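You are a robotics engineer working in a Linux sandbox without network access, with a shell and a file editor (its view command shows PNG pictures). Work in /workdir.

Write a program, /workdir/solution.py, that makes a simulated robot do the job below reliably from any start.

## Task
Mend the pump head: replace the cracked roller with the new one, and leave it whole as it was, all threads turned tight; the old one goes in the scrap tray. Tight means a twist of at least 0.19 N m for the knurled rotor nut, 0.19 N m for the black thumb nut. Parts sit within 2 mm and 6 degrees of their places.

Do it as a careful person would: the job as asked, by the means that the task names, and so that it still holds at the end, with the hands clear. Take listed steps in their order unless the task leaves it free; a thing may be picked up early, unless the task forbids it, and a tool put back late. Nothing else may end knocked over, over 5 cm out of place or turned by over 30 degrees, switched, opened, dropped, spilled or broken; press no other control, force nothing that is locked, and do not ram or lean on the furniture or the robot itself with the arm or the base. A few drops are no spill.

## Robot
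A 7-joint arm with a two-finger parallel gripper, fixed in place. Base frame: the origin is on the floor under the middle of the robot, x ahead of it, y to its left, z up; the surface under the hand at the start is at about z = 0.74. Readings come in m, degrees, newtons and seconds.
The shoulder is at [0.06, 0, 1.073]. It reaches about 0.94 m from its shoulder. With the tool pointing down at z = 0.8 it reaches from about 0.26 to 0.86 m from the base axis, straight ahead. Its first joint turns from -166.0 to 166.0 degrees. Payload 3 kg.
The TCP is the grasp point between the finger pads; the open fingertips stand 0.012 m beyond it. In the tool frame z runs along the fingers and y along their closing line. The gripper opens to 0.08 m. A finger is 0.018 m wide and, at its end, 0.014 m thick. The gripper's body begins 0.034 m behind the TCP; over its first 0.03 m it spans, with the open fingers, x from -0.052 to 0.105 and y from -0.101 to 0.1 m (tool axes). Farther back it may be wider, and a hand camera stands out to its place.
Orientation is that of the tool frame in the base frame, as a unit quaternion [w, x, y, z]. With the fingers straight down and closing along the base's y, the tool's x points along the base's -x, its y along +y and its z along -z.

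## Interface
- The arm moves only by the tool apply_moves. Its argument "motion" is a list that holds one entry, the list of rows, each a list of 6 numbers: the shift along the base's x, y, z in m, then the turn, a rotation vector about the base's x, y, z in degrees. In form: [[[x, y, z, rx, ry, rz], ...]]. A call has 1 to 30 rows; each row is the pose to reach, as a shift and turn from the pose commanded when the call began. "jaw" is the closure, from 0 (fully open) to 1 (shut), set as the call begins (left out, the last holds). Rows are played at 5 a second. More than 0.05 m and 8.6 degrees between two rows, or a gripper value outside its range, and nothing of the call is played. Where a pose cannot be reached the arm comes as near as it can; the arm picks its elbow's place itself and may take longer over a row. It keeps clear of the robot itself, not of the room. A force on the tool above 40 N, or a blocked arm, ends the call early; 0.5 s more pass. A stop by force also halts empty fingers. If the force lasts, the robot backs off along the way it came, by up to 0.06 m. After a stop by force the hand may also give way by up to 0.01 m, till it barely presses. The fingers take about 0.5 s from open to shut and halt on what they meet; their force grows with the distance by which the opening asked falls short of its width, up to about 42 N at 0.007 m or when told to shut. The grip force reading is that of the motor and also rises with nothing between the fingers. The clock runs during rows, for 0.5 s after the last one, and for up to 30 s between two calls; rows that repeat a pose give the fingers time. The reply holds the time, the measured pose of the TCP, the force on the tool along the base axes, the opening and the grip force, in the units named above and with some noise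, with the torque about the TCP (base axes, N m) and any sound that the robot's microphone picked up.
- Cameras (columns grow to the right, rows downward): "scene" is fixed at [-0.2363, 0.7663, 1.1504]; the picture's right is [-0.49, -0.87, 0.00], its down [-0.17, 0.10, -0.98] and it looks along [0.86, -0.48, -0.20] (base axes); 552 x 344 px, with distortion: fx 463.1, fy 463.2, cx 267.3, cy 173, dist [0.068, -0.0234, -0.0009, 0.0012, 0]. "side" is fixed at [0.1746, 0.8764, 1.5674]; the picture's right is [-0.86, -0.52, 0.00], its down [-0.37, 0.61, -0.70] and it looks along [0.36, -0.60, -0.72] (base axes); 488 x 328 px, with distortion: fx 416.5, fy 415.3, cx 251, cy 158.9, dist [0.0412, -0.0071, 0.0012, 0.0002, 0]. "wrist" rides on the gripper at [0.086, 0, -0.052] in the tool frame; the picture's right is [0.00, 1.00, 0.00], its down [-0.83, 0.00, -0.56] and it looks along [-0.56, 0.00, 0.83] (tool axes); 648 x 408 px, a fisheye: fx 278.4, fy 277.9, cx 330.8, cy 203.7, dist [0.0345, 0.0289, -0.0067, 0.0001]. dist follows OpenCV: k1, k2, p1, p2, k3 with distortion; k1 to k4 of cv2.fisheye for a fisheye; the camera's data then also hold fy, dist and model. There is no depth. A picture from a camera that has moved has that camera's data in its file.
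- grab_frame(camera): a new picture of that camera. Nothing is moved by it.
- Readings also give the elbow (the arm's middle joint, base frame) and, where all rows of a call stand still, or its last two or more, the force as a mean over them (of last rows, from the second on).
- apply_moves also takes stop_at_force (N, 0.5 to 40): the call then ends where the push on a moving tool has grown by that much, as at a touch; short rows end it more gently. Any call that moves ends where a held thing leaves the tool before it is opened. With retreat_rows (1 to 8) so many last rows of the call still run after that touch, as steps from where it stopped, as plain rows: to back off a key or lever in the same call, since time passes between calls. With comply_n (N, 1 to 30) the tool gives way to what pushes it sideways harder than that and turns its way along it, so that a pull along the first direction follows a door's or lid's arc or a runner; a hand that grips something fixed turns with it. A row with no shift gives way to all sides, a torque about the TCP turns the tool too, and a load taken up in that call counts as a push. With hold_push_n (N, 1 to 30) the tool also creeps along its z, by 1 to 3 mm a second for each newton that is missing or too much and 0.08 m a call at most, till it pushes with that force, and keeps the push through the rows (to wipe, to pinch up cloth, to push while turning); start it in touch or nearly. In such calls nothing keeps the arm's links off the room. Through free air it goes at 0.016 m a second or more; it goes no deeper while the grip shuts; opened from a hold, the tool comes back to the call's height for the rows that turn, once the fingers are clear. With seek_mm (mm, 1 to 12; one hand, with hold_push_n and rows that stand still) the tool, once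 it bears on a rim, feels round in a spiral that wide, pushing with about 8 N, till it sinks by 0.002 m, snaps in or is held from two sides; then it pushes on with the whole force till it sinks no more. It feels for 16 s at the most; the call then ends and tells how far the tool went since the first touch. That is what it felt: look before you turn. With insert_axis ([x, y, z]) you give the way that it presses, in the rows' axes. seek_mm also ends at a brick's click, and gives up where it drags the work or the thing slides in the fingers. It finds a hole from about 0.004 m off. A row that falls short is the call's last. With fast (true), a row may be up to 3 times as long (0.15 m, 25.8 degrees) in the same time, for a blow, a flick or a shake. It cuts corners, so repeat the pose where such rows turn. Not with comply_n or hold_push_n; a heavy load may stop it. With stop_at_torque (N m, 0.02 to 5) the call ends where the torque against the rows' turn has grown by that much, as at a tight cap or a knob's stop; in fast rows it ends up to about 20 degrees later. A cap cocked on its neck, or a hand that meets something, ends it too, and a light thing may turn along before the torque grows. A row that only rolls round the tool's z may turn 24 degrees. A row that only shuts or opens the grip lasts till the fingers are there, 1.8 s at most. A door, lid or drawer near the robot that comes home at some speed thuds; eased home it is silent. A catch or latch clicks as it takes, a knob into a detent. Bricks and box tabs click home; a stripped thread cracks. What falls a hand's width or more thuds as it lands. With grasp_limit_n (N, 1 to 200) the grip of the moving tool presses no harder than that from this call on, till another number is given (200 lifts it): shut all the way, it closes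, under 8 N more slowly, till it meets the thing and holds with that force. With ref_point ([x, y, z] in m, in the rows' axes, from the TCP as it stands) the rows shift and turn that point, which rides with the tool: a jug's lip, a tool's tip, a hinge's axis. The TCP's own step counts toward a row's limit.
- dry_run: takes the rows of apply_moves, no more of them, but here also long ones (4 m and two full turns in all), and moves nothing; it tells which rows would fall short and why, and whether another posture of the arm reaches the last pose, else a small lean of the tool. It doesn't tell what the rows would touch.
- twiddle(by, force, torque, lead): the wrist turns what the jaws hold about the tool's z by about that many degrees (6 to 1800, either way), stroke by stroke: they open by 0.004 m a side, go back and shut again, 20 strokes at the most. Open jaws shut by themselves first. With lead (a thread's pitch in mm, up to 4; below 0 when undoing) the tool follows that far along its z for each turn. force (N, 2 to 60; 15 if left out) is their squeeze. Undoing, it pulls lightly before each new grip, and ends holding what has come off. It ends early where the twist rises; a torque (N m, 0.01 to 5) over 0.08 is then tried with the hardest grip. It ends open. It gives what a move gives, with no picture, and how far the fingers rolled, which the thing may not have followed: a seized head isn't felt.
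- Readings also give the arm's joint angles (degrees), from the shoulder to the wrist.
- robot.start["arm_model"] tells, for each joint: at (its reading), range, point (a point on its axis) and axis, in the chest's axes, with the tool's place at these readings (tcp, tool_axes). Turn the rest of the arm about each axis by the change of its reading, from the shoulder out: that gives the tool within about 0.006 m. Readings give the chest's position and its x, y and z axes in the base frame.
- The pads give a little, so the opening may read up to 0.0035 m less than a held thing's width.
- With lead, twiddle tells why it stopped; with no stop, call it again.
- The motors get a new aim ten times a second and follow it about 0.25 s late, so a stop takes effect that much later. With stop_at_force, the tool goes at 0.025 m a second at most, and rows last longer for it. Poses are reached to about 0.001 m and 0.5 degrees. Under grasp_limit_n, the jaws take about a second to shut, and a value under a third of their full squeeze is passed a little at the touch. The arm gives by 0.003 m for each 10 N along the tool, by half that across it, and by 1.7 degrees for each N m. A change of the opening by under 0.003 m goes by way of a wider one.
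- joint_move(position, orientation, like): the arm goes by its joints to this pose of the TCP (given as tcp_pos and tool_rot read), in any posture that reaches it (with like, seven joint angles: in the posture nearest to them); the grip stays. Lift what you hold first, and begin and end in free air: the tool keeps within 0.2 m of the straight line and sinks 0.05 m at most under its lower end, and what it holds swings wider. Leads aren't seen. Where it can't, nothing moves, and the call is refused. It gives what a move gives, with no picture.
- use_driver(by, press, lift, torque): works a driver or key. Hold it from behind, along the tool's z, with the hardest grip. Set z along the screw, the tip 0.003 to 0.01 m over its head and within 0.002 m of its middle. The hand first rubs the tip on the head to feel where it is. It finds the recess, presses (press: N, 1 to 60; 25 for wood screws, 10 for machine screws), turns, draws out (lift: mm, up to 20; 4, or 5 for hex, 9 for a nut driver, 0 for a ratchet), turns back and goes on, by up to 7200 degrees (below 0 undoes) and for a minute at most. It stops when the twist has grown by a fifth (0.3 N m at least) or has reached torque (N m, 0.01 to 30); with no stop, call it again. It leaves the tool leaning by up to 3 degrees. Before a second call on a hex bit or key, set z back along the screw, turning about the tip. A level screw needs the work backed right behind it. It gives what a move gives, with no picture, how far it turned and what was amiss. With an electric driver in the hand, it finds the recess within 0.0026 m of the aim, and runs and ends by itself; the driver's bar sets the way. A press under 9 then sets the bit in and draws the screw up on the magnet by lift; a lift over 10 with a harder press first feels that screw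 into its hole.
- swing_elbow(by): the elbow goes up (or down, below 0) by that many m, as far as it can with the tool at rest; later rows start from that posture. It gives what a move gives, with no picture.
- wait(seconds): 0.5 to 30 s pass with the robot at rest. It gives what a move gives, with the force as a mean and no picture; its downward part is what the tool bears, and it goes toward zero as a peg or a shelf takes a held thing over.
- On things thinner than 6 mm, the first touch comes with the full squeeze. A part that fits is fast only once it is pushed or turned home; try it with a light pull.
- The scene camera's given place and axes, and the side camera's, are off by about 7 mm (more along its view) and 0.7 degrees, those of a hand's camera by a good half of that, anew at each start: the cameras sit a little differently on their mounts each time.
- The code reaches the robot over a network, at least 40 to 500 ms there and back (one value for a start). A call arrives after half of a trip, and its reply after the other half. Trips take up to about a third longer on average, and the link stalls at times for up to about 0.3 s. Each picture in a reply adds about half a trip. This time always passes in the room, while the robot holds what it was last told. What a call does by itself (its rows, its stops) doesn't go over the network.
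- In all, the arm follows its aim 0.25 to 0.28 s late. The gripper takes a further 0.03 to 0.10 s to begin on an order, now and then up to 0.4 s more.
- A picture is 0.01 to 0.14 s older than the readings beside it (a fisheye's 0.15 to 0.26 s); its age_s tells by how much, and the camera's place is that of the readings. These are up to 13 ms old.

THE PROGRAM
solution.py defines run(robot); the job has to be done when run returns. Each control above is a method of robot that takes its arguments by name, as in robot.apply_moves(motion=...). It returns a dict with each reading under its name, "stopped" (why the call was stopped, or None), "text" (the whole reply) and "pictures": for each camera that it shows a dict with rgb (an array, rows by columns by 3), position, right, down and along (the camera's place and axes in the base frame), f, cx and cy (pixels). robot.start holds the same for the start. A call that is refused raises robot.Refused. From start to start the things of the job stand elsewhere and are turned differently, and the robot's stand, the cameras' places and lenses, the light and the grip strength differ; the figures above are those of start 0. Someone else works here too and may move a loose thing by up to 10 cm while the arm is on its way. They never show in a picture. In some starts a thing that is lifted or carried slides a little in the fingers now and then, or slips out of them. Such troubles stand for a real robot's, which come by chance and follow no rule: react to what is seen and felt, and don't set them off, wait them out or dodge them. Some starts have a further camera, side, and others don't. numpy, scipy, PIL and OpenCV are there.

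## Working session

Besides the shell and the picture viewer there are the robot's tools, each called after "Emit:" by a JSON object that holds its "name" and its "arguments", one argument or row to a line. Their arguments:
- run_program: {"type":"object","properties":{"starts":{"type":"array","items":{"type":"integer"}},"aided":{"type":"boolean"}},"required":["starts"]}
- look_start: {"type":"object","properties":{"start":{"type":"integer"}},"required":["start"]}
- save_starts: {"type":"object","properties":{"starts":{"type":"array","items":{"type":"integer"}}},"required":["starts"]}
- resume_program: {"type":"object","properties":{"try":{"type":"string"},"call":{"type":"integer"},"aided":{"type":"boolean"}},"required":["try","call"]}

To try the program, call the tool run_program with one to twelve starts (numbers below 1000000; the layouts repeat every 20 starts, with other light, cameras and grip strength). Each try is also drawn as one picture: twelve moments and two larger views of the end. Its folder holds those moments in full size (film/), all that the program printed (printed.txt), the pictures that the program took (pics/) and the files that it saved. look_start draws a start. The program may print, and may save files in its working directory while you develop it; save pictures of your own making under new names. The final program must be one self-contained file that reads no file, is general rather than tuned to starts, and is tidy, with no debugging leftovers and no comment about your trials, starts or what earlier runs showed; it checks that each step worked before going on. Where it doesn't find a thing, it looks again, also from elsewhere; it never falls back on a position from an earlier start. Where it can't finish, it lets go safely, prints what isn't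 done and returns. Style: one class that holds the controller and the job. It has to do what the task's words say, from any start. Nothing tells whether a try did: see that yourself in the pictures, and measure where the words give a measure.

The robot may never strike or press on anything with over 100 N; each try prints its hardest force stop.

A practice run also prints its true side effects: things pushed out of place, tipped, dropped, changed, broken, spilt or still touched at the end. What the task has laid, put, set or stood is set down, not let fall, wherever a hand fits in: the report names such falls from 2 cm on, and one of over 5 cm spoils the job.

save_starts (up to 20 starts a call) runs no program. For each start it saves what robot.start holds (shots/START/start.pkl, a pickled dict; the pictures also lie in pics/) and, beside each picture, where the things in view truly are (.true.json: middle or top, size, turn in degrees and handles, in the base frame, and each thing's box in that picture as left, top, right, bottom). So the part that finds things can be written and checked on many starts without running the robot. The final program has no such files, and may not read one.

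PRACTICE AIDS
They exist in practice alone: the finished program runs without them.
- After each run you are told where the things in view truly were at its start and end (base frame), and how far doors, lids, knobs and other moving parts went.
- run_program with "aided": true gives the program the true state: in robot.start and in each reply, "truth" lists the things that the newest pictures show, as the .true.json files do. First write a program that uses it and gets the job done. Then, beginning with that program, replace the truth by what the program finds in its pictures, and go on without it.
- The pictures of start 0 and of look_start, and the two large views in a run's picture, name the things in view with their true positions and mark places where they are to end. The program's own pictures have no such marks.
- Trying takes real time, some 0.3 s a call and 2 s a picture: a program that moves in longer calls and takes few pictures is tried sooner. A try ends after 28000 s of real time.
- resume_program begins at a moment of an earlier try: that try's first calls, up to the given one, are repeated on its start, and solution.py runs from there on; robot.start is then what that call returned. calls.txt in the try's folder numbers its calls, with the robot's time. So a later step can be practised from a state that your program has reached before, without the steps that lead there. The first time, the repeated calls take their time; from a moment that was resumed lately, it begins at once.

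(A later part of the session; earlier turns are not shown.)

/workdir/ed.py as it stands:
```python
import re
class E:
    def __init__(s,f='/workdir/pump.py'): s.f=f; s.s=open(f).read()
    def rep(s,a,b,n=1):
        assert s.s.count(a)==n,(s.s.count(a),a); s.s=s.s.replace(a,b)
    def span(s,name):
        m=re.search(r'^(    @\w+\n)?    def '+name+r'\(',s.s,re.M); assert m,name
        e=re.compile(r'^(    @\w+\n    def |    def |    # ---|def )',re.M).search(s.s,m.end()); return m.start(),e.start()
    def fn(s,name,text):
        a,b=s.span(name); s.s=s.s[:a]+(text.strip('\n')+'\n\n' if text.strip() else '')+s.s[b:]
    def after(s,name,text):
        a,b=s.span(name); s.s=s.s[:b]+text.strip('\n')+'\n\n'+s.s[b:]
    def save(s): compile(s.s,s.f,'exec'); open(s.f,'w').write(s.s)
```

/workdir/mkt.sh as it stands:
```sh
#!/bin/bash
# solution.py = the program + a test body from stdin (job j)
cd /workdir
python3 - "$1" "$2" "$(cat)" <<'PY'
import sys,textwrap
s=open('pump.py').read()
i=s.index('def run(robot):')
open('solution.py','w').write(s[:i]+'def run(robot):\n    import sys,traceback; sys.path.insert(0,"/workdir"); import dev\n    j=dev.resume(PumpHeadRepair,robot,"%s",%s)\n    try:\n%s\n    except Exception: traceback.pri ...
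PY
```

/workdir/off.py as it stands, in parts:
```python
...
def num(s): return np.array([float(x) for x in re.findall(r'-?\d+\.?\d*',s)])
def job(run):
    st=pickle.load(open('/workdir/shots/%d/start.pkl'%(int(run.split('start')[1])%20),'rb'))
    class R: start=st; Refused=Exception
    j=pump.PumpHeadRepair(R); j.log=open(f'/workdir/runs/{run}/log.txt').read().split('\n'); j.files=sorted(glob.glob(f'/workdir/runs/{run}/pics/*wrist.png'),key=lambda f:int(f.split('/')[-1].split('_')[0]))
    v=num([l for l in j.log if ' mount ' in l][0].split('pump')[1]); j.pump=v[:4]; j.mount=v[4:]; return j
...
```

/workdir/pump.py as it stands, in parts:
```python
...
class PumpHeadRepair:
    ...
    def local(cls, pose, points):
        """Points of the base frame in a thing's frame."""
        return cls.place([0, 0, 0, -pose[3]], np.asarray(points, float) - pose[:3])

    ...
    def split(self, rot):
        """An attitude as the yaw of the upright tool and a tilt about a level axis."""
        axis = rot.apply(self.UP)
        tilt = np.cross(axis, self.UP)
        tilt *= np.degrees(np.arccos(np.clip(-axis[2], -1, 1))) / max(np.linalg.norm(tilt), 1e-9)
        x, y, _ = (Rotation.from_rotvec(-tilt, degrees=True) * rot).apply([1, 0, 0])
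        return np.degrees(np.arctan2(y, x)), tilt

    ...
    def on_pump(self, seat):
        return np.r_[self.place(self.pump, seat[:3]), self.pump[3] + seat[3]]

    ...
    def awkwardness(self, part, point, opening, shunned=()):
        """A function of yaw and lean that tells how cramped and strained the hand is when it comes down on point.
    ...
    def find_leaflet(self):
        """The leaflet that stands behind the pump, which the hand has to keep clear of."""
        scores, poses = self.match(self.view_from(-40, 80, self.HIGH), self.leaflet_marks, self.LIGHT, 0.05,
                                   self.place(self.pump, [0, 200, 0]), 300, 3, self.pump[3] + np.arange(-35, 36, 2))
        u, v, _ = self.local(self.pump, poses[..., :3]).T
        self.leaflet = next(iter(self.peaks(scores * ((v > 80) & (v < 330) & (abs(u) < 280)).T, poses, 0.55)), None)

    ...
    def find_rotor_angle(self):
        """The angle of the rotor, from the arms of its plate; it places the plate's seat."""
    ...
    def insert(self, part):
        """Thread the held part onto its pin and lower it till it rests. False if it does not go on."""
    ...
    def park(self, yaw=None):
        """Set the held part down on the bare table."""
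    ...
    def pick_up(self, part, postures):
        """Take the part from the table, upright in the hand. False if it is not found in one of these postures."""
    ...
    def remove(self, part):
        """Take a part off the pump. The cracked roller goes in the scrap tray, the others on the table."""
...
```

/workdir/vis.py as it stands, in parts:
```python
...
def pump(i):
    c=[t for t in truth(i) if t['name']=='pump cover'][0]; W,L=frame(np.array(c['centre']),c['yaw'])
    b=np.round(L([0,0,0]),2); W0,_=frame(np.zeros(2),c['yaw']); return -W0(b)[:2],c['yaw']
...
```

```bash
cd /workdir && awk '$1>=385 && $1<=440' runs/033_start163/log.txt | cut -c1-250
```

```text
 385  637.0     . picture 56
 386  639.3     . apply 7  [-95.    0.6 240.4] j7=7 F=[0.  0.2 0.4] Mz=-0.01 w=10.1   
 387  640.5     . wait  {'seconds': 0.6} [-94.6   0.6 240.6] j7=7 F=[-0.1 -0.  -0.1] Mz=-0.01 w=10.1   [47 24  4 98 -2 57  7]
 388  640.5     . picture 57
 388  640.5    < find_on_pump rotor nut = None cpu 0.7
 388  640.5    > pick_up rotor nut 3 postures
 388  640.5     > approach rotor nut 3 postures ()
 389  643.0      . apply 5  [ -28.4 -108.2  216.7] j7=0 F=[-1.  -0.4 -0.1] Mz=0.03 w=10.1   
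 390  644.2      . wait  {'seconds': 0.6} [ -28.3 -108.1  216.8] j7=0 F=[ 0.1 -0.  -0. ] Mz=-0.01 w=10.1   [ 42   9   3 126  -1  46   0]
 391  644.2      . picture 58
 391  644.2      < candidates rotor nut = ([444.8 386.3 739.5 315. ]) cpu 0.0
 391  644.2      < recognise = (rotor nut, [445.7 386.9 739.5 315. ]) cpu 0.2
 391  644.2      < stance rotor nut = (599.99, -30) cpu 0.1
 391  644.2      > free_spot rotor nut
 392  646.3       . apply 5  [ -22.2 -226.2  215. ] j7=-2 F=[0.5 0.3 0.5] Mz=0.02 w=10.1   
 393  647.5       . wait  {'seconds': 0.6} [ -22.3 -225.9  215.1] j7=-2 F=[ 0.1 -0.1 -0.4] Mz=0.01 w=10.1   [ 41  -9   3 149   1  41  -2]
 394  647.5       . picture 59
 394  647.5      < free_spot rotor nut = [388.2 350.9 739.5 315. ] cpu 0.1
 395  649.6      . apply 6 {'jaw': 0.55} [ -30.  -110.2  215.5] j7=-56 F=[-1.6 -0.2 -0.9] Mz=0.0 w=35.7   
 396  656.2      . apply 30 {'stop_at_force': 4} [ -29.1 -110.4   80.8] j7=-124 F=[-0.3  0.5 -0.1] Mz=0.01 w=35.7   
 397  657.6      . apply 4 {'stop_at_force': 4} [ -29.8 -110.5   72. ] j7=-127 F=[ 0.2 -0.3  0.6] Mz=0.01 w=35.7   
 398  658.9      . wait  {'seconds': 0.6} [ -29.8 -110.5   72. ] j7=-127 F=[-0.2  0.2  0.1] Mz=0.0 w=35.7   [  46   28    6  124  118    2 -127]
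 399  658.9      . picture 60
 399  658.9      < recognise = (rotor nut, [445.6 386.6 740.5 315. ]) cpu 0.6
 399  658.9      < recognise = (rotor nut, [446.4 388.  739.5 315. ]) cpu 0.0
 399  658.9     < approach rotor nut = (rotor nut, 599.99, -30) cpu 1.1
 399  658.9     T approach rotor nut rotor nut [ -29.6 -108.6    0. ] err [ 1.4  1.  -0.5] tilt 0
 399  658.9     > grasp rotor nut [446.4 388.  760.5] rot
 400  662.7      . apply 12 {'stop_at_force': 4} [ -30.3 -109.3   31.5] j7=-135 F=[ 0.2  0.1 -0.1] Mz=0.01 w=35.7   
 401  663.9      . apply 3 {'stop_at_force': 5} [ -29.3 -108.7   31.3] j7=-135 F=[-0.4 -0.8  0. ] Mz=-0.02 w=35.7   
 402  665.6      . apply 5 {'stop_at_force': 4} [ -29.8 -108.3   20. ] j7=-136 F=[-0.8 -0.4 -0.8] Mz=0.01 w=35.7   
 403  666.8      . apply 2 {'jaw': 1.0} [ -29.8 -108.3   19.9] j7=-136 F=[0.2 0.1 0.1] Mz=0.01 w=24.1   
 403  666.8     < grasp rotor nut = True cpu 0.0
 403  666.8     > park
 403  666.8      > carry [388.4 351.1 759.4] rot
 404  670.2       . apply 14  [ -29.1 -107.8  203.6] j7=-60 F=[-0.1  0.  -1. ] Mz=0.04 w=24.1   
 405  672.4       . apply 7  [ -46.4 -175.4  121.7] j7=-128 F=[ 0.2  0.3 -0.5] Mz=0.0 w=24.1   
 405  672.4      < carry = None cpu 0.0
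 405  672.4      > put_down [388.4 351.1 759.4]
 406  678.0       . apply 25 {'stop_at_force': 4} [ -44.3 -175.7   27.6] j7=-131 F=[-0.6  1.  -1.5] Mz=-0.02 w=24.1   
 407  680.0       . apply 16 {'stop_at_force': 3} [ -43.6 -177.3   20.1] j7=-131 F=[ 0.3 -0.5  0.2] Mz=0.04 w=24.1 r 7: TOUCH  
 408  681.2       . apply 2 {'jaw': 0.55} [ -44.1 -176.8   20.2] j7=-131 F=[-0.1  0.1  0. ] Mz=-0.03 w=35.2   
 408  681.2      < put_down = True cpu 0.0
 408  681.2     < park = None cpu 0.0
 408  681.2     > approach rotor nut 3 postures ()
 409  684.1      . apply 9  [ -43.7 -176.7  215.6] j7=-131 F=[-1.  -0.5  0.2] Mz=0.01 w=35.2   
 410  685.4      . apply 5  [ -45.4 -176.6  214.8] j7=-162 F=[-0.2  1.  -0.2] Mz=0.0 w=35.2   
 411  686.7      . wait  {'seconds': 0.6} [ -45.5 -176.6  214.7] j7=-162 F=[-0.1  0.3  0.1] Mz=0.01 w=35.2   [  22   15   30  117  164  -33 -162]
 412  686.7      . picture 61
 412  686.7      < candidates rotor nut = ([386.7 347.9 739.5 315. ]) cpu 0.0
 412  686.7      < recognise = (rotor nut, [387.4 348.1 739.5 315. ]) cpu 0.3
 412  686.7      < stance rotor nut = (584.99, 0) cpu 0.1
 413  688.1      . apply 4 {'jaw': 0.55} [ -45.3 -176.5  213.9] j7=-162 F=[ 0.3 -1.2 -0.9] Mz=0.01 w=35.2   
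 414  691.5      . apply 30 {'stop_at_force': 4} [ -44.4 -179.4  154.5] j7=-162 F=[-0.2 -1.2  0.3] Mz=0.0 w=35.2   
 415  692.7      . wait  {'seconds': 0.6} [ -44.4 -179.4  155.4] j7=-162 F=[-0.1  0.1  0.1] Mz=-0.01 w=35.2   [  31   23   21  115  163  -33 -162]
 416  692.7      . picture 62
 416  692.7      < recognise = (rotor nut, [387.4 348.1 739.8 315. ]) cpu 0.5
 416  692.7      < recognise = (rotor nut, [387.5 348.2 739.5 315. ]) cpu 0.0
 416  692.7     < approach rotor nut = (rotor nut, 584.99, 0) cpu 0.9
 416  692.7     T approach rotor nut rotor nut [ -43.2 -178.4    0. ] err [ 0.5  0.2 -0.5] tilt 0
 416  692.7     > grasp rotor nut [387.5 348.2 757.5] rot
 417  699.7      . apply 30 {'stop_at_force': 4} [ -44.  -180.6   47.6] j7=-162 F=[0.1 0.7 0.3] Mz=-0.01 w=35.2   
 418  700.5      . apply 4 {'stop_at_force': 4} [ -44.1 -181.2   42.2] j7=-162 F=[0.3 0.  0. ] Mz=0.0 w=35.2   
 419  701.8      . apply 3 {'stop_at_force': 5} [ -43.3 -178.5   42.2] j7=-162 F=[ 0.5 -0.1 -0.8] Mz=0.03 w=35.2   
 420  704.3      . apply 9 {'stop_at_force': 4} [ -42.8 -180.5   18.5] j7=-164 F=[-0.5 -0.8 -1.1] Mz=0.03 w=35.2   
 421  705.7      . apply 2 {'jaw': 1.0} [ -42.8 -180.5   18.4] j7=-164 F=[-0.1  0.1  0.1] Mz=0.01 w=24.2   
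 421  705.7     < grasp rotor nut = True cpu 0.0
 421  705.7    < pick_up rotor nut = True cpu 2.1
 421  705.7   < retrieve rotor nut = None cpu 2.7
 421  705.7   > park
 421  705.7    > carry [387.1 349.7 757.9] rot
 422  706.5     . apply 5  [ -42.8 -180.5   18.4] j7=-164 F=[-0.3  0.3  0. ] Mz=-0.01 w=24.2   
 423  707.3     . apply 4  [ -42.3 -182.4   26.8] j7=-164 F=[ 0.6 -0.2 -0.5] Mz=0.02 w=24.2   
 423  707.3    < carry = None cpu 0.0
 423  707.3    > put_down [387.1 349.7 757.9]
 424  708.3     . apply 3 {'stop_at_force': 4} [ -43.5 -182.2   26.7] j7=-164 F=[ 0.1 -0.2  0.1] Mz=-0.02 w=24.2   
 425  710.4     . apply 15 {'stop_at_force': 3} [ -43.3 -182.2   18.5] j7=-163 F=[-0.3  0.6  0.5] Mz=-0.01 w=24.2 r 7: TOUCH  
 426  711.6     . apply 2 {'jaw': 0.55} [ -43.7 -182.2   18.7] j7=-163 F=[0.2 0.1 0.1] Mz=0.03 w=35.6   
 426  711.6    < put_down = True cpu 0.0
 426  711.6   < park = None cpu 0.0
 426  711.6  < remove rotor nut = None cpu 3.1
 426  711.6  > find_rotor_angle
 427  712.4   . apply 9  [ -43.7 -182.6   30.4] j7=-163 F=[-0.5 -0.9  0.6] Mz=0.02 w=35.6   
 428  713.3   . apply 9  [ -43.9 -185.1   39.8] j7=-162 F=[-0.2 -0.3  0.3] Mz=-0.02 w=35.6   
 429  714.1   . apply 9  [ -43.  -183.1   43.1] j7=-163 F=[-0.6 -0.6  0.2] Mz=0.0 w=35.6   
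 430  715.3   . wait  {'seconds': 0.6} [ -43.  -183.1   43. ] j7=-163 F=[-0.1  0.2 -0.1] Mz=0.0 w=35.6   [  37   41   15  106  162  -33 -163]
 431  715.3   . picture 63
 432  716.3   . apply 8  [ -42.6 -184.2   53.4] j7=-162 F=[ 0.3 -0.2  0.3] Mz=-0.02 w=35.6   
 433  717.3   . apply 8  [ -43.3 -186.3   63.9] j7=-163 F=[ 0.3 -0.3 -0.3] Mz=0.05 w=35.6   
 434  718.1   . apply 9  [ -42.3 -184.2   65.7] j7=-162 F=[ 0.3 -0.6 -0.2] Mz=-0.01 w=35.6   
 435  719.3   . wait  {'seconds': 0.6} [ -42.3 -184.3   65.7] j7=-162 F=[-0.  -0.2 -0.2] Mz=-0.04 w=35.6   [  36   37   16  109  162  -33 -162]
 436  719.3   . picture 64
 437  720.3   . apply 7  [ -42.7 -185.2   70.5] j7=-162 F=[ 0.4  0.3 -0.1] Mz=-0.01 w=35.6   
 438  721.1   . apply 7  [ -42.5 -185.7   75.8] j7=-162 F=[0.4 0.3 0. ] Mz=-0.02 w=35.6   
 439  721.9   . apply 8  [ -41.6 -184.1   77.2] j7=-162 F=[-0.3 -0.1 -0.2] Mz=0.04 w=35.6   
 440  723.1   . wait  {'seconds': 0.6} [ -41.5 -184.    77.3] j7=-162 F=[-0.1 -0.   0. ] Mz=-0.02 w=35.6   [  34   35   17  110  162  -33 -162]
```

```bash
cd /workdir && cp pump.py old/pump_v9.py && python3 - <<'P'
from ed import E
e=E()
e.rep('''        """Bring the elbow back up if leaning poses have wound the arm round. Gives whether the arm has moved."""
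        if abs(self.reply["joint angles"][2]) < 40:
            return False
''','''        """Unwind the arm if leaning poses have turned its elbow aside or its wrist over. Gives whether it has moved."""
        joints = self.reply["joint angles"]
        if abs(joints[2]) < 40 and abs(joints[4]) < 90:
            return False
''')
e.rep('''            # The nearer the point, the less the sixth joint lets the hand lean toward the robot.
            too_bent = max(np.degrees(np.arcsin(rot.apply(self.UP) @ outward / distance)) - (distance - 150) / 13, 0)
''','''            # The nearer the point, the less the hand can lean toward the robot before the wrist passes its dead centre.
            bend = np.degrees(np.arcsin(rot.apply(self.UP) @ outward / distance)) - (distance - 150) / 13
''')
e.rep('''            return (10 * crowding + 3 * too_far + 20 * too_bent + 100 * failures
''','''            return (10 * crowding + 3 * too_far + 20 * max(bend, 0) + 40 * (bend > -12) + 100 * failures
''')
e.save()
P
awk 'length>120' pump.py; cat tmp/e21.py; cat off.py
```

```text
import sys; sys.path.insert(0,'/workdir'); sys.path.insert(0,'/workdir/old')
import off,numpy as np,pump,pump_v8,glob,re
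# do the planner's usual choices stay the same?
for f in sorted(glob.glob('/workdir/runs/028*/log.txt')):
    run=f.split('/')[-2]; out=[]
    for mod in (pump_v8,pump):
        off.pump=mod; j=off.job(run); L=j.log
        g=lambda k:off.num([x for x in L if re.search(' '+k+r' \[',x)][0].split(k)[1])[:4]
        j.leaflet=g('leaflet'); j.tray=g('tray'); j.plate.seat=g('rotor'); r=[]
        for p in j.parts[:7]:
            r.append(round(j.seat_yaw(p)-j.pump[3])); p.pose=j.on_pump([*p.spot,0,0])
        j.new_roller.pose=off.num([x for x in L if '< recognise = (new roller' in x][0].split('=')[1])[:4]
        j.old_roller.seat=g('cracked'); j.new_roller.seat=g('cracked')
        pins=[j.place([0,0,0,j.plate.seat[3]+t],[26,0,0]) for t in (0,120,240)]
        rim=j.ring(0,0,11,0,104,16)[:,[0,1,5]]
        j.pump_solid=np.vstack([j.pump_solid]+[p+rim for p in pins if np.hypot(*(p-j.old_roller.seat[:3])[:2])>5])
        r.append(round(j.seat_yaw(j.old_roller)-j.pump[3]))
        y,l=j.stance(j.old_roller,j.tray[:3]+32*j.UP,j.pump[3]+j.YAWS,(0,-8,-15,10)); r+= [round(y-j.pump[3]),l]
        j.old_roller.pose=j.tray
        r.append(round(j.seat_yaw(j.new_roller)-j.pump[3]))
        y,l=j.stance(j.new_roller,j.new_roller.pose[:3]+28*j.UP,j.pump[3]+j.YAWS,(0,-8,-15,-30,10,20,30)); r+= [round(y-j.pump[3]),l]
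        out.append(r)
    print(run,out[0],'same' if out[0]==out[1] else out[1])
"""Offline harness: a job object with the calibration of a logged run, and its pictures."""
import re,glob,json,pickle,cv2,importlib,numpy as np,pump
np.set_printoptions(precision=1,suppress=True,linewidth=200)
def num(s): return np.array([float(x) for x in re.findall(r'-?\d+\.?\d*',s)])
def job(run):
    st=pickle.load(open('/workdir/shots/%d/start.pkl'%(int(run.split('start')[1])%20),'rb'))
    class R: start=st; Refused=Exception
    j=pump.PumpHeadRepair(R); j.log=open(f'/workdir/runs/{run}/log.txt').read().split('\n'); j.files=sorted(glob.glob(f'/workdir/runs/{run}/pics/*wrist.png'),key=lambda f:int(f.split('/')[-1].split('_')[0]))
    v=num([l for l in j.log if ' mount ' in l][0].split('pump')[1]); j.pump=v[:4]; j.mount=v[4:]; return j
def view(j,n,gap=None):
    f=j.files[n]; d=json.load(open(f[:-4]+'.json')); d['rgb']=cv2.imread(f)[:,:,::-1].copy()
    i=[k for k,l in enumerate(j.log) if l.endswith(f'. picture {n}')][0]
    j.gap=gap or float(re.search(r'w=(\S+)',[l for l in j.log[:i] if ' w=' in l][-1])[1]); return j.prepare('wrist',d)
```

```bash
cd /workdir && python3 tmp/e21.py 2>&1 | tail -14; ./mkt.sh 033_start163 408 <<'P'
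j.find_leaflet() if j.leaflet is None else None
j.rotor_nut.pose = j.rotor_nut.home.copy()
j.first_views = []
print(j.pick_up(j.rotor_nut, j.rotor_nut.postures))
j.park()
j.find_rotor_angle()
j.remove(j.plate)
print(j.reply["joint angles"])
P
ls runs | tail -20; head -5 runs/033_start163/calls.txt
```

```text
028_start130 [-90, -90, -90, -90, -90, -90, 225, 0, 270, 0, 0, 270, -15] same
028_start131 [-90, -90, -90, -90, -90, -90, 315, 0, 270, 0, 0, 270, -15] [-90, -90, -90, -90, -90, -90, 315, 0, 270, 0, 0, 270, -8]
028_start132 [-90, -90, -90, -90, -90, -90, 225, 0, 315, 0, 0, 270, -15] [-90, -90, -90, -90, -90, -90, 225, 0, 315, 0, 0, 270, -8]
028_start133 [-90, -90, -90, -90, -90, -90, 225, 0, 270, 0, 0, 270, 0] same
028_start134 [-90, -90, -90, -90, -90, -90, 225, 0, 270, 0, 0, 255, 0] same
028_start135 [-90, -90, -90, -90, -90, -90, 225, 0, 30, 0, 0, 270, 0] same
028_start136 [-90, -90, -90, -90, -90, -90, 225, 0, 270, 0, 0, 270, 0] same
028_start137 [-90, -90, -90, -90, -90, -90, 315, 0, 270, 0, 0, 270, 0] same
028_start138 [-90, -90, -90, -90, -90, -90, 225, 0, 270, 0, 0, 270, -30] same
028_start139 [-90, -90, -90, -90, -90, -90, 315, 0, 330, 0, 0, 285, -15] same
028_start140 [-90, -90, -90, -90, -90, -90, 225, 0, 270, 0, 0, 270, 0] same
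028_start141 [-90, -90, -90, -90, -90, -90, 225, 0, 270, 0, 0, 270, 0] same
031_start204
031_start205
031_start206
031_start207
031_start208
031_start209
031_start210
031_start211
032_start145
032_start150
032_start151
032_start155
033_start150
033_start155
033_start161
033_start162
033_start163
033_start164
033_start165
033_start166
1 5.2 s apply_moves
2 6.4 s wait
3 6.5 s grab_frame
4 7.9 s apply_moves
5 9.1 s wait
```

```bash
cd /workdir && cat > tmp/e22.py <<'P'
import sys; sys.path.insert(0,'/workdir'); sys.path.insert(0,'/workdir/old')
import off,numpy as np,pump,pump_v8,glob,re
for run in ('028_start130','028_start131','028_start132','028_start138','028_start139'):
    for mod in (pump_v8,pump):
        off.pump=mod; j=off.job(run); L=j.log
        g=lambda k:off.num([x for x in L if re.search(' '+k+r' \[',x)][0].split(k)[1])[:4]
        j.leaflet=g('leaflet'); j.tray=g('tray'); j.plate.seat=g('rotor')
        for p in j.parts[:7]: p.pose=j.on_pump([*p.spot,0,0])
        j.new_roller.pose=off.num([x for x in L if '< recognise = (new roller' in x][0].split('=')[1])[:4]
        j.old_roller.pose=j.tray
        pt=j.new_roller.pose[:3]+28*j.UP
        a=j.awkwardness(j.new_roller,pt,32)
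        print(run,mod.__name__,j.local(j.pump,pt),round(np.hypot(*(pt-j.shoulder)[:2])),[round(a(j.pump[3]+270,l)) for l in (0,-8,-15,-30)])
    i=[k for k,l in enumerate(L) if '> approach new roller' in l][0]
    for l in L[i:i+60]:
        if ' wait ' in l or 'stance' in l: print('    ',l[:200])
P
python3 tmp/e22.py
```

```text
028_start130 pump_v8 [ -49.6 -124.1   28. ] 534 [139, 80, 37, 152]
028_start130 pump [ -49.6 -124.1   28. ] 534 [178, 80, 37, 241]
      390  701.0     . wait  {'seconds': 0.6} [ -49.9 -122.2  214.8] j7=-3 F=[ 0.1  0.  -0.3] Mz=-0.01 w=32.0   [ 40   7   2 129   0  44  -3]
      391  701.0      < stance new roller = (315.17, 0) cpu 0.0
      391  701.0     < stance new roller = (585.17, -15) cpu 0.1
      393  704.7      . wait  {'seconds': 0.6} [  55.3 -225.6  215.4] j7=-17 F=[ 0.  -0.2 -0.2] Mz=0.02 w=32.0   [ 32  -6  -5 145  -1  41 -17]
      398  716.2     . wait  {'seconds': 0.6} [ -49.  -122.7   82.3] j7=-5 F=[ 0.2 -0.  -0.1] Mz=-0.03 w=32.0   [ 39  22   3 139   1   4  -5]
      413  744.6     . wait  {'seconds': 0.6} [ 117.9 -176.1  214.3] j7=-22 F=[ 0.1 -0.1  0.1] Mz=0.02 w=32.0   [ 14   4   9 132  -1  44 -22]
      414  744.6     < stance new roller = (585.17, 0) cpu 0.0
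      418  755.3     . wait  {'seconds': 0.6} [ 118.8 -177.9   83.4] j7=-18 F=[ 0.1 -0.1 -0.1] Mz=0.02 w=32.0   [ 15  21   7 134  -6  26 -18]
028_start131 pump_v8 [ -25.6 -129.5   28. ] 472 [85, 26, 0, 266]
028_start131 pump [ -25.6 -129.5   28. ] 472 [85, 26, 40, 393]
      448  858.5     . wait  {'seconds': 0.6} [ -24.4 -129.5  215.8] j7=-3 F=[-0.   0.1 -0.2] Mz=0.01 w=32.0   [ 96  -3 -10 141  -1  42  -3]
      449  858.5      < stance new roller = (-0.44, 0) cpu 0.0
      449  858.5     < stance new roller = (269.56, -15) cpu 0.1
      451  862.5      . wait  {'seconds': 0.6} [  58.  -224.5  215.9] j7=-10 F=[0.1 0.  0.1] Mz=-0.02 w=32.0   [ 92 -17 -20 156  -9  41 -10]
      456  874.6     . wait  {'seconds': 0.6} [ -25.8 -127.8   83. ] j7=-23 F=[0.1 0.  0.2] Mz=-0.01 w=32.0   [ 88  16   2 150  23  -1 -23]
      468  900.8     . wait  {'seconds': 0.6} [ 128.1 -175.9  215. ] j7=-23 F=[0.  0.2 0.1] Mz=-0.01 w=31.5   [ 74  -5  -8 143  -1  42 -23]
      469  900.8     < stance new roller = (269.56, 0) cpu 0.0
      473  912.1     . wait  {'seconds': 0.6} [ 127.9 -176.    82.9] j7=-28 F=[ 0.  -0.  -0.1] Mz=-0.01 w=31.5   [ 76  15  -9 145   6  21 -28]
028_start132 pump_v8 [ -38.2 -125.    28. ] 491 [130, 71, 28, 226]
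028_start132 pump [ -38.2 -125.    28. ] 491 [150, 71, 68, 350]
      402  735.1     . wait  {'seconds': 0.6} [ -38.3 -121.6  216. ] j7=-11 F=[-0.  -0.  -0.3] Mz=0.0 w=32.1   [ 26   0   8 137   0  42 -11]
      403  735.1      < stance new roller = (315.53, 0) cpu 0.0
      403  735.1     < stance new roller = (585.53, -15) cpu 0.1
      405  738.7      . wait  {'seconds': 0.6} [  55.4 -224.7  215.2] j7=-26 F=[-0.1 -0.2 -0.3] Mz=-0.01 w=32.1   [ 19 -11   0 150   0  40 -26]
      410  750.2     . wait  {'seconds': 0.6} [ -38.8 -124.4   82.6] j7=-21 F=[0.1 0.3 0. ] Mz=0.0 w=32.1   [ 26  18   9 148  10   0 -21]
      423  776.3     . wait  {'seconds': 0.6} [ 124.5 -176.2  215.2] j7=-31 F=[0.1 0.1 0. ] Mz=-0.03 w=31.7   [  8   1   6 136   0  43 -31]
      424  776.3     < stance new roller = (585.53, 0) cpu 0.0
      428  787.2     . wait  {'seconds': 0.6} [ 121.8 -177.    82.9] j7=-28 F=[-0.   0.1  0.2] Mz=0.02 w=31.7   [  9  19   5 138  -4  24 -28]
028_start138 pump_v8 [ -20.6 -106.5   28. ] 501 [220, 190, 140, 119]
028_start138 pump [ -20.6 -106.5   28. ] 501 [420, 331, 181, 159]
      415  863.1     . wait  {'seconds': 0.6} [ -18.2 -106.9  214.5] j7=-10 F=[-0.1  0.   0.1] Mz=0.02 w=32.1   [ 52   2  27 136  -1  43 -10]
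      416  863.1      < stance new roller = (0.10, 0) cpu 0.0
      416  863.1     < stance new roller = (75.10, 30) cpu 0.0
      418  867.6      . wait  {'seconds': 0.6} [  53.7 -223.8  214.6] j7=-28 F=[-0.1 -0.1 -0.2] Mz=-0.01 w=32.1   [ 50 -14  17 152   6  41 -28]
      424  885.0     . wait  {'seconds': 0.6} [ -20.6 -104.7   82.3] j7=-55 F=[-0.1  0.2  0.2] Mz=0.0 w=32.1   [  54   24   18  131 -133    5  -55]
      438  920.5     . wait  {'seconds': 0.6} [ 122.9 -175.7  215.3] j7=-29 F=[ 0.1  0.  -0.4] Mz=-0.03 w=31.9   [ 68  -1  -7 139   0  42 -29]
      439  920.5     < stance new roller = (270.10, 0) cpu 0.0
      443  932.6     . wait  {'seconds': 0.6} [ 122.8 -176.3   83.2] j7=-33 F=[-0.  -0.1  0. ] Mz=0.02 w=31.9   [ 69  17  -7 140   5  23 -33]
028_start139 pump_v8 [-186.4  161.3   28. ] 819 [164, 81, 11, 0]
028_start139 pump [-186.4  161.3   28. ] 819 [164, 81, 11, 0]
      410  647.7     . wait  {'seconds': 0.6} [-184.1  121.2  215.4] j7=16 F=[0.1 0.2 0. ] Mz=0.0 w=31.6   [  4  52  15  57 -13  72  16]
      411  647.7      < stance new roller = (270.84, 0) cpu 0.0
      411  647.7     < stance new roller = (555.84, -15) cpu 0.0
      413  652.1      . wait  {'seconds': 0.6} [  53.8 -223.5  218.8] j7=-13 F=[ 0.   0.1 -0.2] Mz=0.01 w=31.6   [-19 -11   9 150   2  41 -13]
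      417  663.5     . wait  {'seconds': 0.6} [-182.2  165.3   83. ] j7=1 F=[ 0.1  0.2 -0.1] Mz=0.0 w=31.6   [  4  63  13  62 -14  41   1]
      432  692.6     . wait  {'seconds': 0.6} [ 124.7 -179.   215.2] j7=-19 F=[ 0.1 -0.  -0.1] Mz=0.01 w=32.0   [-40  -1  23 139   1  42 -19]
      433  692.6     < stance new roller = (540.84, 0) cpu 0.1
      437  702.3     . wait  {'seconds': 0.6} [ 124.2 -180.7   83.9] j7=-8 F=[-0.1  0.1  0.1] Mz=0.0 w=32.0   [-39  18  19 140 -14  24  -8]
```

Emit:
{"name": "resume_program", "arguments": {
  "try": "033_start163",
  "call": 408,
  "aided": true
}}

```text
start 163: the program ran to its end; ended at 767 s after 50 calls; force stops 0; side effects: none; picture: runs/034_start163/film.png
truly, at the start (base frame, m): roller middle [0.563, 0.464, 0.831], turned -45.0 degrees; roller middle [0.519, 0.452, 0.831], turned -45.0 degrees; roller middle [0.555, 0.259, 0.753], turned 39.0 degrees; rotor plate middle [0.548, 0.449, 0.853], turned -45.0 degrees; pump cover middle [0.544, 0.445, 0.899], turned -45.0 degrees; nylon spacer middle [0.496, 0.494, 0.897], turned -45.0 degrees; nylon spacer middle [0.593, 0.397, 0.897], turned -45.0 degrees; knurled rotor nut middle [0.544, 0.445, 0.868], turned -45.0 degrees; black thumb nut middle [0.496, 0.494, 0.907], turned -45.0 degrees; black thumb nut middle [0.593, 0.397, 0.907], turned -45.0 degrees; cracked roller middle [0.551, 0.42, 0.831], turned -45.0 degrees; scrap top [0.687, 0.285, 0.744], turned -41.0 degrees
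truly, at the end (base frame, m): roller middle [0.562, 0.462, 0.831], turned -45.0 degrees; roller middle [0.519, 0.451, 0.831], turned -45.0 degrees; roller middle [0.555, 0.259, 0.753], turned 39.0 degrees; rotor plate middle [0.452, 0.3, 0.748], turned -1.0 degrees; pump cover middle [0.204, 0.421, 0.751], turned -45.0 degrees; nylon spacer middle [0.445, 0.197, 0.744], turned -49.0 degrees; nylon spacer middle [0.494, 0.145, 0.744], turned -45.0 degrees; knurled rotor nut middle [0.387, 0.35, 0.746], turned 0.0 degrees; black thumb nut middle [0.348, 0.297, 0.746], turned 129.0 degrees; black thumb nut middle [0.397, 0.248, 0.746], turned 48.0 degrees; cracked roller middle [0.551, 0.419, 0.831], turned -45.0 degrees; scrap top [0.687, 0.285, 0.744], turned -41.0 degrees; roller pump middle [0.544, 0.444, 0.826], turned -45.0 degrees; scrap tray middle [0.687, 0.285, 0.751], turned -41.0 degrees; spares dish middle [0.389, 0.573, 0.746], turned -39.0 degrees; pump leaflet middle [0.788, 0.548, 0.873], turned -32.0 degrees
True
[36.0, 27.7, 0.7, 136.8, -1.9, 15.6, -6.3]
```

```bash
cd /workdir && head -40 runs/034_start163/log.txt | cut -c1-220; diff old/pump_v9.py pump.py
```

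```text
   0    0.0  > pick_up rotor nut 3 postures
   0    0.0   > approach rotor nut 3 postures ()
   1  684.4    . apply 9  [ -44.1 -177.   214.7] j7=8 F=[-0.7  0.3  0.1] Mz=0.01 w=35.3   
   2  685.4    . apply 2  [ -45.1 -175.6  215.8] j7=7 F=[-0.2 -0.5  0.3] Mz=-0.01 w=35.3   
   3  687.2     . apply 6  [  1.3 -58.1 330.8] j7=-16 F=[-0.3  0.1  0.6] Mz=0.0 w=35.3   
   4  689.9     . joint   [  0.6 -60.1 330.3] j7=-0 F=[-0.2 -0.9  0.2] Mz=0.02 w=35.3   [ 44   8  -2 108   0  64   0]
   4  689.9    < untwist = True cpu 0.0
   5  691.7    . apply 6  [ -46.2 -174.7  214.3] j7=2 F=[0.4 0.5 0.2] Mz=0.01 w=35.3   
   6  693.0    . wait  {'seconds': 0.6} [ -46.1 -174.8  214.2] j7=2 F=[ 0.  0. -0.] Mz=-0.01 w=35.3   [ 46  -1   1 139   0  42   2]
   7  693.0    . picture 1
   7  693.0    < candidates rotor nut = ([386.7 347.9 739.5 315. ]) cpu 0.0
   7  693.0    < recognise = (rotor nut, [387.5 348.  739.5 315. ]) cpu 0.2
   7  693.0     < stance rotor nut = (225.00, 0) cpu 0.0
   7  693.0    < stance rotor nut = (585.00, 0) cpu 0.1
   8  694.5    . apply 2 {'jaw': 0.55} [ -44.  -178.   214.1] j7=2 F=[-0.2 -0.8 -1. ] Mz=0.01 w=35.3   
   9  701.2    . apply 30 {'stop_at_force': 4} [ -43.3 -178.9   81.9] j7=3 F=[ 0.3  1.2 -0.1] Mz=-0.01 w=35.3   
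  10  702.6    . apply 4 {'stop_at_force': 4} [ -43.4 -178.9   72.5] j7=3 F=[ 1.2 -0.3 -0.2] Mz=0.02 w=35.3   
  11  703.8    . wait  {'seconds': 0.6} [ -43.4 -178.9   72.6] j7=3 F=[-0.2 -0.1 -0.1] Mz=0.03 w=35.3   [ 45  18   1 141  -1  21   3]
  12  703.8    . picture 2
  12  703.8    < recognise = (rotor nut, [387.4 348.1 739.7 315. ]) cpu 0.5
  12  703.8    < recognise = (rotor nut, [387.5 348.3 739.5 315. ]) cpu 0.0
  12  703.8   < approach rotor nut = (rotor nut, 585.00, 0) cpu 0.9
  12  703.8   T approach rotor nut rotor nut [ -43.3 -178.3    0. ] err [ 0.5  0.3 -0.5] tilt 0
  12  703.8   > grasp rotor nut [387.5 348.3 757.5] rot
  13  707.5    . apply 12 {'stop_at_force': 4} [ -43.5 -179.    28.7] j7=3 F=[-0.3 -0.7  0.8] Mz=0.01 w=35.3   
  14  709.1    . apply 5 {'stop_at_force': 4} [ -42.9 -179.3   17.9] j7=3 F=[0.3 1.2 0. ] Mz=0.0 w=35.3   
  15  710.3    . apply 2 {'jaw': 1.0} [ -42.9 -179.3   17.8] j7=3 F=[-0.3 -0.   0.1] Mz=-0.02 w=24.5   
  15  710.3   < grasp rotor nut = True cpu 0.0
  15  710.3  < pick_up rotor nut = True cpu 0.9
  15  710.3  > park
  15  710.3   > carry [387.6 350.3 757.3] rot
  16  711.9    . apply 5  [ -42.3 -179.2   67.9] j7=3 F=[-1.  -0.1  0. ] Mz=0.0 w=24.5   
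  17  712.9    . apply 2  [ -44.8 -177.3   67.7] j7=3 F=[-0.4  0.2 -0.9] Mz=-0.02 w=24.5   
  17  712.9   < carry = None cpu 0.0
  17  712.9   > put_down [387.6 350.3 757.3]
  18  716.0    . apply 12 {'stop_at_force': 4} [ -43.5 -177.8   26.4] j7=4 F=[ 0.1 -0.1 -0.7] Mz=-0.03 w=24.5   
  19  718.3    . apply 15 {'stop_at_force': 3} [ -44.8 -177.4   17.7] j7=4 F=[ 0.8 -0.2  0.5] Mz=-0.03 w=24.5 r 8: TOUCH  
  20  719.5    . apply 2 {'jaw': 0.55} [ -44.8 -177.3   17.7] j7=4 F=[ 0.3 -0.  -0.1] Mz=-0.02 w=35.5   
  20  719.5   < put_down = True cpu 0.0
  20  719.5  < park = None cpu 0.0
452,453c452,454
<         """Bring the elbow back up if leaning poses have wound the arm round. Gives whether the arm has moved."""
<         if abs(self.reply["joint angles"][2]) < 40:
---
>         """Unwind the arm if leaning poses have turned its elbow aside or its wrist over. Gives whether it has moved."""
>         joints = self.reply["joint angles"]
>         if abs(joints[2]) < 40 and abs(joints[4]) < 90:
575,576c576,577
<             # The nearer the point, the less the sixth joint lets the hand lean toward the robot.
<             too_bent = max(np.degrees(np.arcsin(rot.apply(self.UP) @ outward / distance)) - (distance - 150) / 13, 0)
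---
>             # The nearer the point, the less the hand can lean toward the robot before the wrist passes its dead centre.
>             bend = np.degrees(np.arcsin(rot.apply(self.UP) @ outward / distance)) - (distance - 150) / 13
581c582
<             return (10 * crowding + 3 * too_far + 20 * too_bent + 100 * failures
---
>             return (10 * crowding + 3 * too_far + 20 * max(bend, 0) + 40 * (bend > -12) + 100 * failures
```

```bash
cd /workdir && ./mkt.sh 033_start163 411 <<'P'
print("before", j.reply["joint angles"])
j.rotor_nut.pose = j.rotor_nut.home.copy()
j.first_views = []
print(j.pick_up(j.rotor_nut, j.rotor_nut.postures), j.reply["joint angles"])
j.park()
j.find_rotor_angle()
print(j.reply["joint angles"])
P
```

```text
(no output)
```

Emit:
{"name": "resume_program", "arguments": {
  "try": "033_start163",
  "call": 411,
  "aided": true
}}

```text
start 163: the program ran to its end; ended at 729 s after 23 calls; force stops 0; side effects: none; picture: runs/035_start163/film.png
truly, at the start (base frame, m): roller middle [0.563, 0.464, 0.831], turned -45.0 degrees; roller middle [0.519, 0.452, 0.831], turned -45.0 degrees; roller middle [0.555, 0.259, 0.753], turned 39.0 degrees; rotor plate middle [0.548, 0.449, 0.853], turned -45.0 degrees; pump cover middle [0.544, 0.445, 0.899], turned -45.0 degrees; nylon spacer middle [0.496, 0.494, 0.897], turned -45.0 degrees; nylon spacer middle [0.593, 0.397, 0.897], turned -45.0 degrees; knurled rotor nut middle [0.544, 0.445, 0.868], turned -45.0 degrees; black thumb nut middle [0.496, 0.494, 0.907], turned -45.0 degrees; black thumb nut middle [0.593, 0.397, 0.907], turned -45.0 degrees; cracked roller middle [0.551, 0.42, 0.831], turned -45.0 degrees; scrap top [0.687, 0.285, 0.744],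 turned -41.0 degrees
truly, at the end (base frame, m): roller middle [0.562, 0.462, 0.831], turned -45.0 degrees; roller middle [0.519, 0.451, 0.831], turned -45.0 degrees; roller middle [0.555, 0.259, 0.753], turned 39.0 degrees; rotor plate middle [0.548, 0.448, 0.853], turned -45.0 degrees; pump cover middle [0.204, 0.421, 0.751], turned -45.0 degrees; nylon spacer middle [0.445, 0.197, 0.744], turned -49.0 degrees; nylon spacer middle [0.494, 0.145, 0.744], turned -45.0 degrees; knurled rotor nut middle [0.388, 0.351, 0.746], turned 0.0 degrees; black thumb nut middle [0.348, 0.297, 0.746], turned 129.0 degrees; black thumb nut middle [0.397, 0.248, 0.746], turned 48.0 degrees; cracked roller middle [0.551, 0.419, 0.831], turned -45.0 degrees; scrap top [0.687, 0.285, 0.744], turned -41.0 degrees; roller pump middle [0.544, 0.444, 0.826], turned -45.0 degrees; pump leaflet middle [0.788, 0.548, 0.873], turned -32.0 degrees; spares dish middle [0.389, 0.573, 0.746], turned -39.0 degrees; scrap tray middle [0.687, 0.285, 0.751], turned -41.0 degrees
before [22.4, 14.8, 30.0, 117.3, 163.5, -32.9, -162.3]
True [46.0, 27.2, 0.6, 138.8, -1.5, 13.8, 3.1]
[40.8, 25.8, 2.0, 100.5, -1.1, 53.8, -1.6]
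```

```bash
cd /workdir && cat rec.sh; grep -n "X DROP" runs/033_start164/log.txt; cat runs/033_start164/printed.txt | tail; n=$(grep -n "X DROP rotor plate" runs/033_start164/log.txt | head -1 | cut -d: -f1); sed -n "$((n-3)),\$p" runs/033_start164/log.txt | grep -v " \. " | cut -c1-200 | head -70
```

```text
#!/bin/bash
# the story of each fall
for r in "$@"; do echo "== $r"; awk '/X DROP|left the tool/{on=1} on&&/X DROP|left the tool| T (approach|find_on_pump)|< (feel|fetch|stand_up|find_on_pump|grasp)|  ! (remove|install)|< (remove|install)/{print} /< (remove|install)/{on=0}' $r/log.txt | sed -E 's/ cpu [0-9.]+//; s/^ *([0-9]+) +[0-9.]+ +/\1 /; s/ +/ /g' | grep -vE '< (grasp .* True|find_on_pump .* \[)' | cut -c1-130; done
146: 109  194.6     X DROP thumb nut [ -42.  -202.8   84.5]
640: 419  803.9     X DROP rotor plate [ 35.8 -56.7 183.6]
the thumb nut slipped out of the fingers
the rotor plate slipped out of the fingers
Stopped: the rotor plate is lost or lies where the fingers cannot get at it. Not done: take off the rotor plate; find the cracked roller; put the cracked roller in the scrap tray; fit the new roller; fit the rotor plate; fit the rotor nut; fit the cover; fit the spacer; fit the spacer; fit the thumb nut; fit the thumb nut.
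 419  803.9     X DROP rotor plate [ 35.8 -56.7 183.6]
 421  807.5    ! carry InterruptedError('the rotor plate slipped out of the fingers')
 421  807.5   ! park InterruptedError('the rotor plate slipped out of the fingers')
 421  807.5   > feel rotor plate
 421  807.5    > track_pump
 425  811.7    < track_pump = view cpu 0.0
 425  811.7    pump [ 598.7 -220.2  739.8  269.4]
 430  823.8   < feel rotor plate = None cpu 0.0
 430  823.8   > retrieve rotor plate
 430  823.8    > find_on_pump rotor plate
 430  823.8     > track_pump
 433  827.3     < track_pump = view cpu 0.0
 433  827.3     pump [ 598.7 -220.2  739.8  269.4]
 439  834.8    < find_on_pump rotor plate = None cpu 0.6
 439  834.8    > pick_up rotor plate 2 postures
 439  834.8     > approach rotor plate 2 postures ()
 442  839.3      < candidates rotor plate = () cpu 0.0
 445  842.4      < candidates rotor plate = () cpu 0.0
 448  846.7      < candidates rotor plate = ([ 517.7 -463.2  739.8  324.4]) cpu 0.4
 448  846.7      < candidates rotor plate = ([ 517.7 -463.2  739.8  324.4]) cpu 0.0
 451  851.2      < candidates rotor plate = ([ 514.7 -463.2  739.8  324.4]) cpu 0.4
 451  851.2      < candidates rotor plate = ([ 514.7 -463.2  739.8  324.4]) cpu 0.0
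 454  855.7      < candidates rotor plate = () cpu 0.3
 457  860.1      < candidates rotor plate = ([ 532.7 -457.2  739.8  384.4]) cpu 0.4
 457  860.1      < candidates rotor plate = ([ 532.7 -457.2  739.8  384.4]) cpu 0.0
 460  864.4      < candidates rotor plate = ([ 529.7 -454.2  739.8  384.4]) cpu 0.3
 460  864.4      < candidates rotor plate = ([ 529.7 -454.2  739.8  384.4]) cpu 0.0
 463  868.8      < candidates rotor plate = () cpu 0.4
 463  868.8     < approach rotor plate = None cpu 2.4
 463  868.8    < pick_up rotor plate = False cpu 2.4
 463  868.8    > find_by_pump rotor plate
 463  868.8     > track_pump
 466  874.0     < track_pump = view cpu 0.0
 466  874.0     pump [ 598.7 -220.2  739.8  269.4]
 472  883.1    < find_by_pump rotor plate = None cpu 0.1
 472  883.1    > pick_up rotor plate 2 postures
 472  883.1     > approach rotor plate 2 postures ()
 475  887.0      < candidates rotor plate = () cpu 0.0
 478  890.0      < candidates rotor plate = () cpu 0.0
 481  894.2      < candidates rotor plate = ([ 517.7 -463.2  739.8  324.4]) cpu 0.3
 481  894.2      < candidates rotor plate = ([ 517.7 -463.2  739.8  324.4]) cpu 0.0
 484  898.8      < candidates rotor plate = ([ 514.7 -463.2  739.8  324.4]) cpu 0.4
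 484  898.8      < candidates rotor plate = ([ 514.7 -463.2  739.8  324.4]) cpu 0.0
 487  903.2      < candidates rotor plate = () cpu 0.4
 490  907.8      < candidates rotor plate = ([ 532.7 -457.2  739.8  384.4]) cpu 0.3
 490  907.8      < candidates rotor plate = ([ 532.7 -457.2  739.8  384.4]) cpu 0.0
 493  912.1      < candidates rotor plate = ([ 529.7 -454.2  739.8  384.4]) cpu 0.4
 493  912.1      < candidates rotor plate = ([ 529.7 -454.2  739.8  384.4]) cpu 0.0
 496  916.5      < candidates rotor plate = () cpu 0.4
 496  916.5     < approach rotor plate = None cpu 2.4
 496  916.5    < pick_up rotor plate = False cpu 2.4
 496  916.5   ! retrieve RuntimeError('the rotor plate is lost or lies where the fingers cannot get at it')
 496  916.5  ! remove RuntimeError('the rotor plate is lost or lies where the fingers cannot get at it')
 496  916.5  > withdraw
 497  918.6  < withdraw = None cpu 0.0
```

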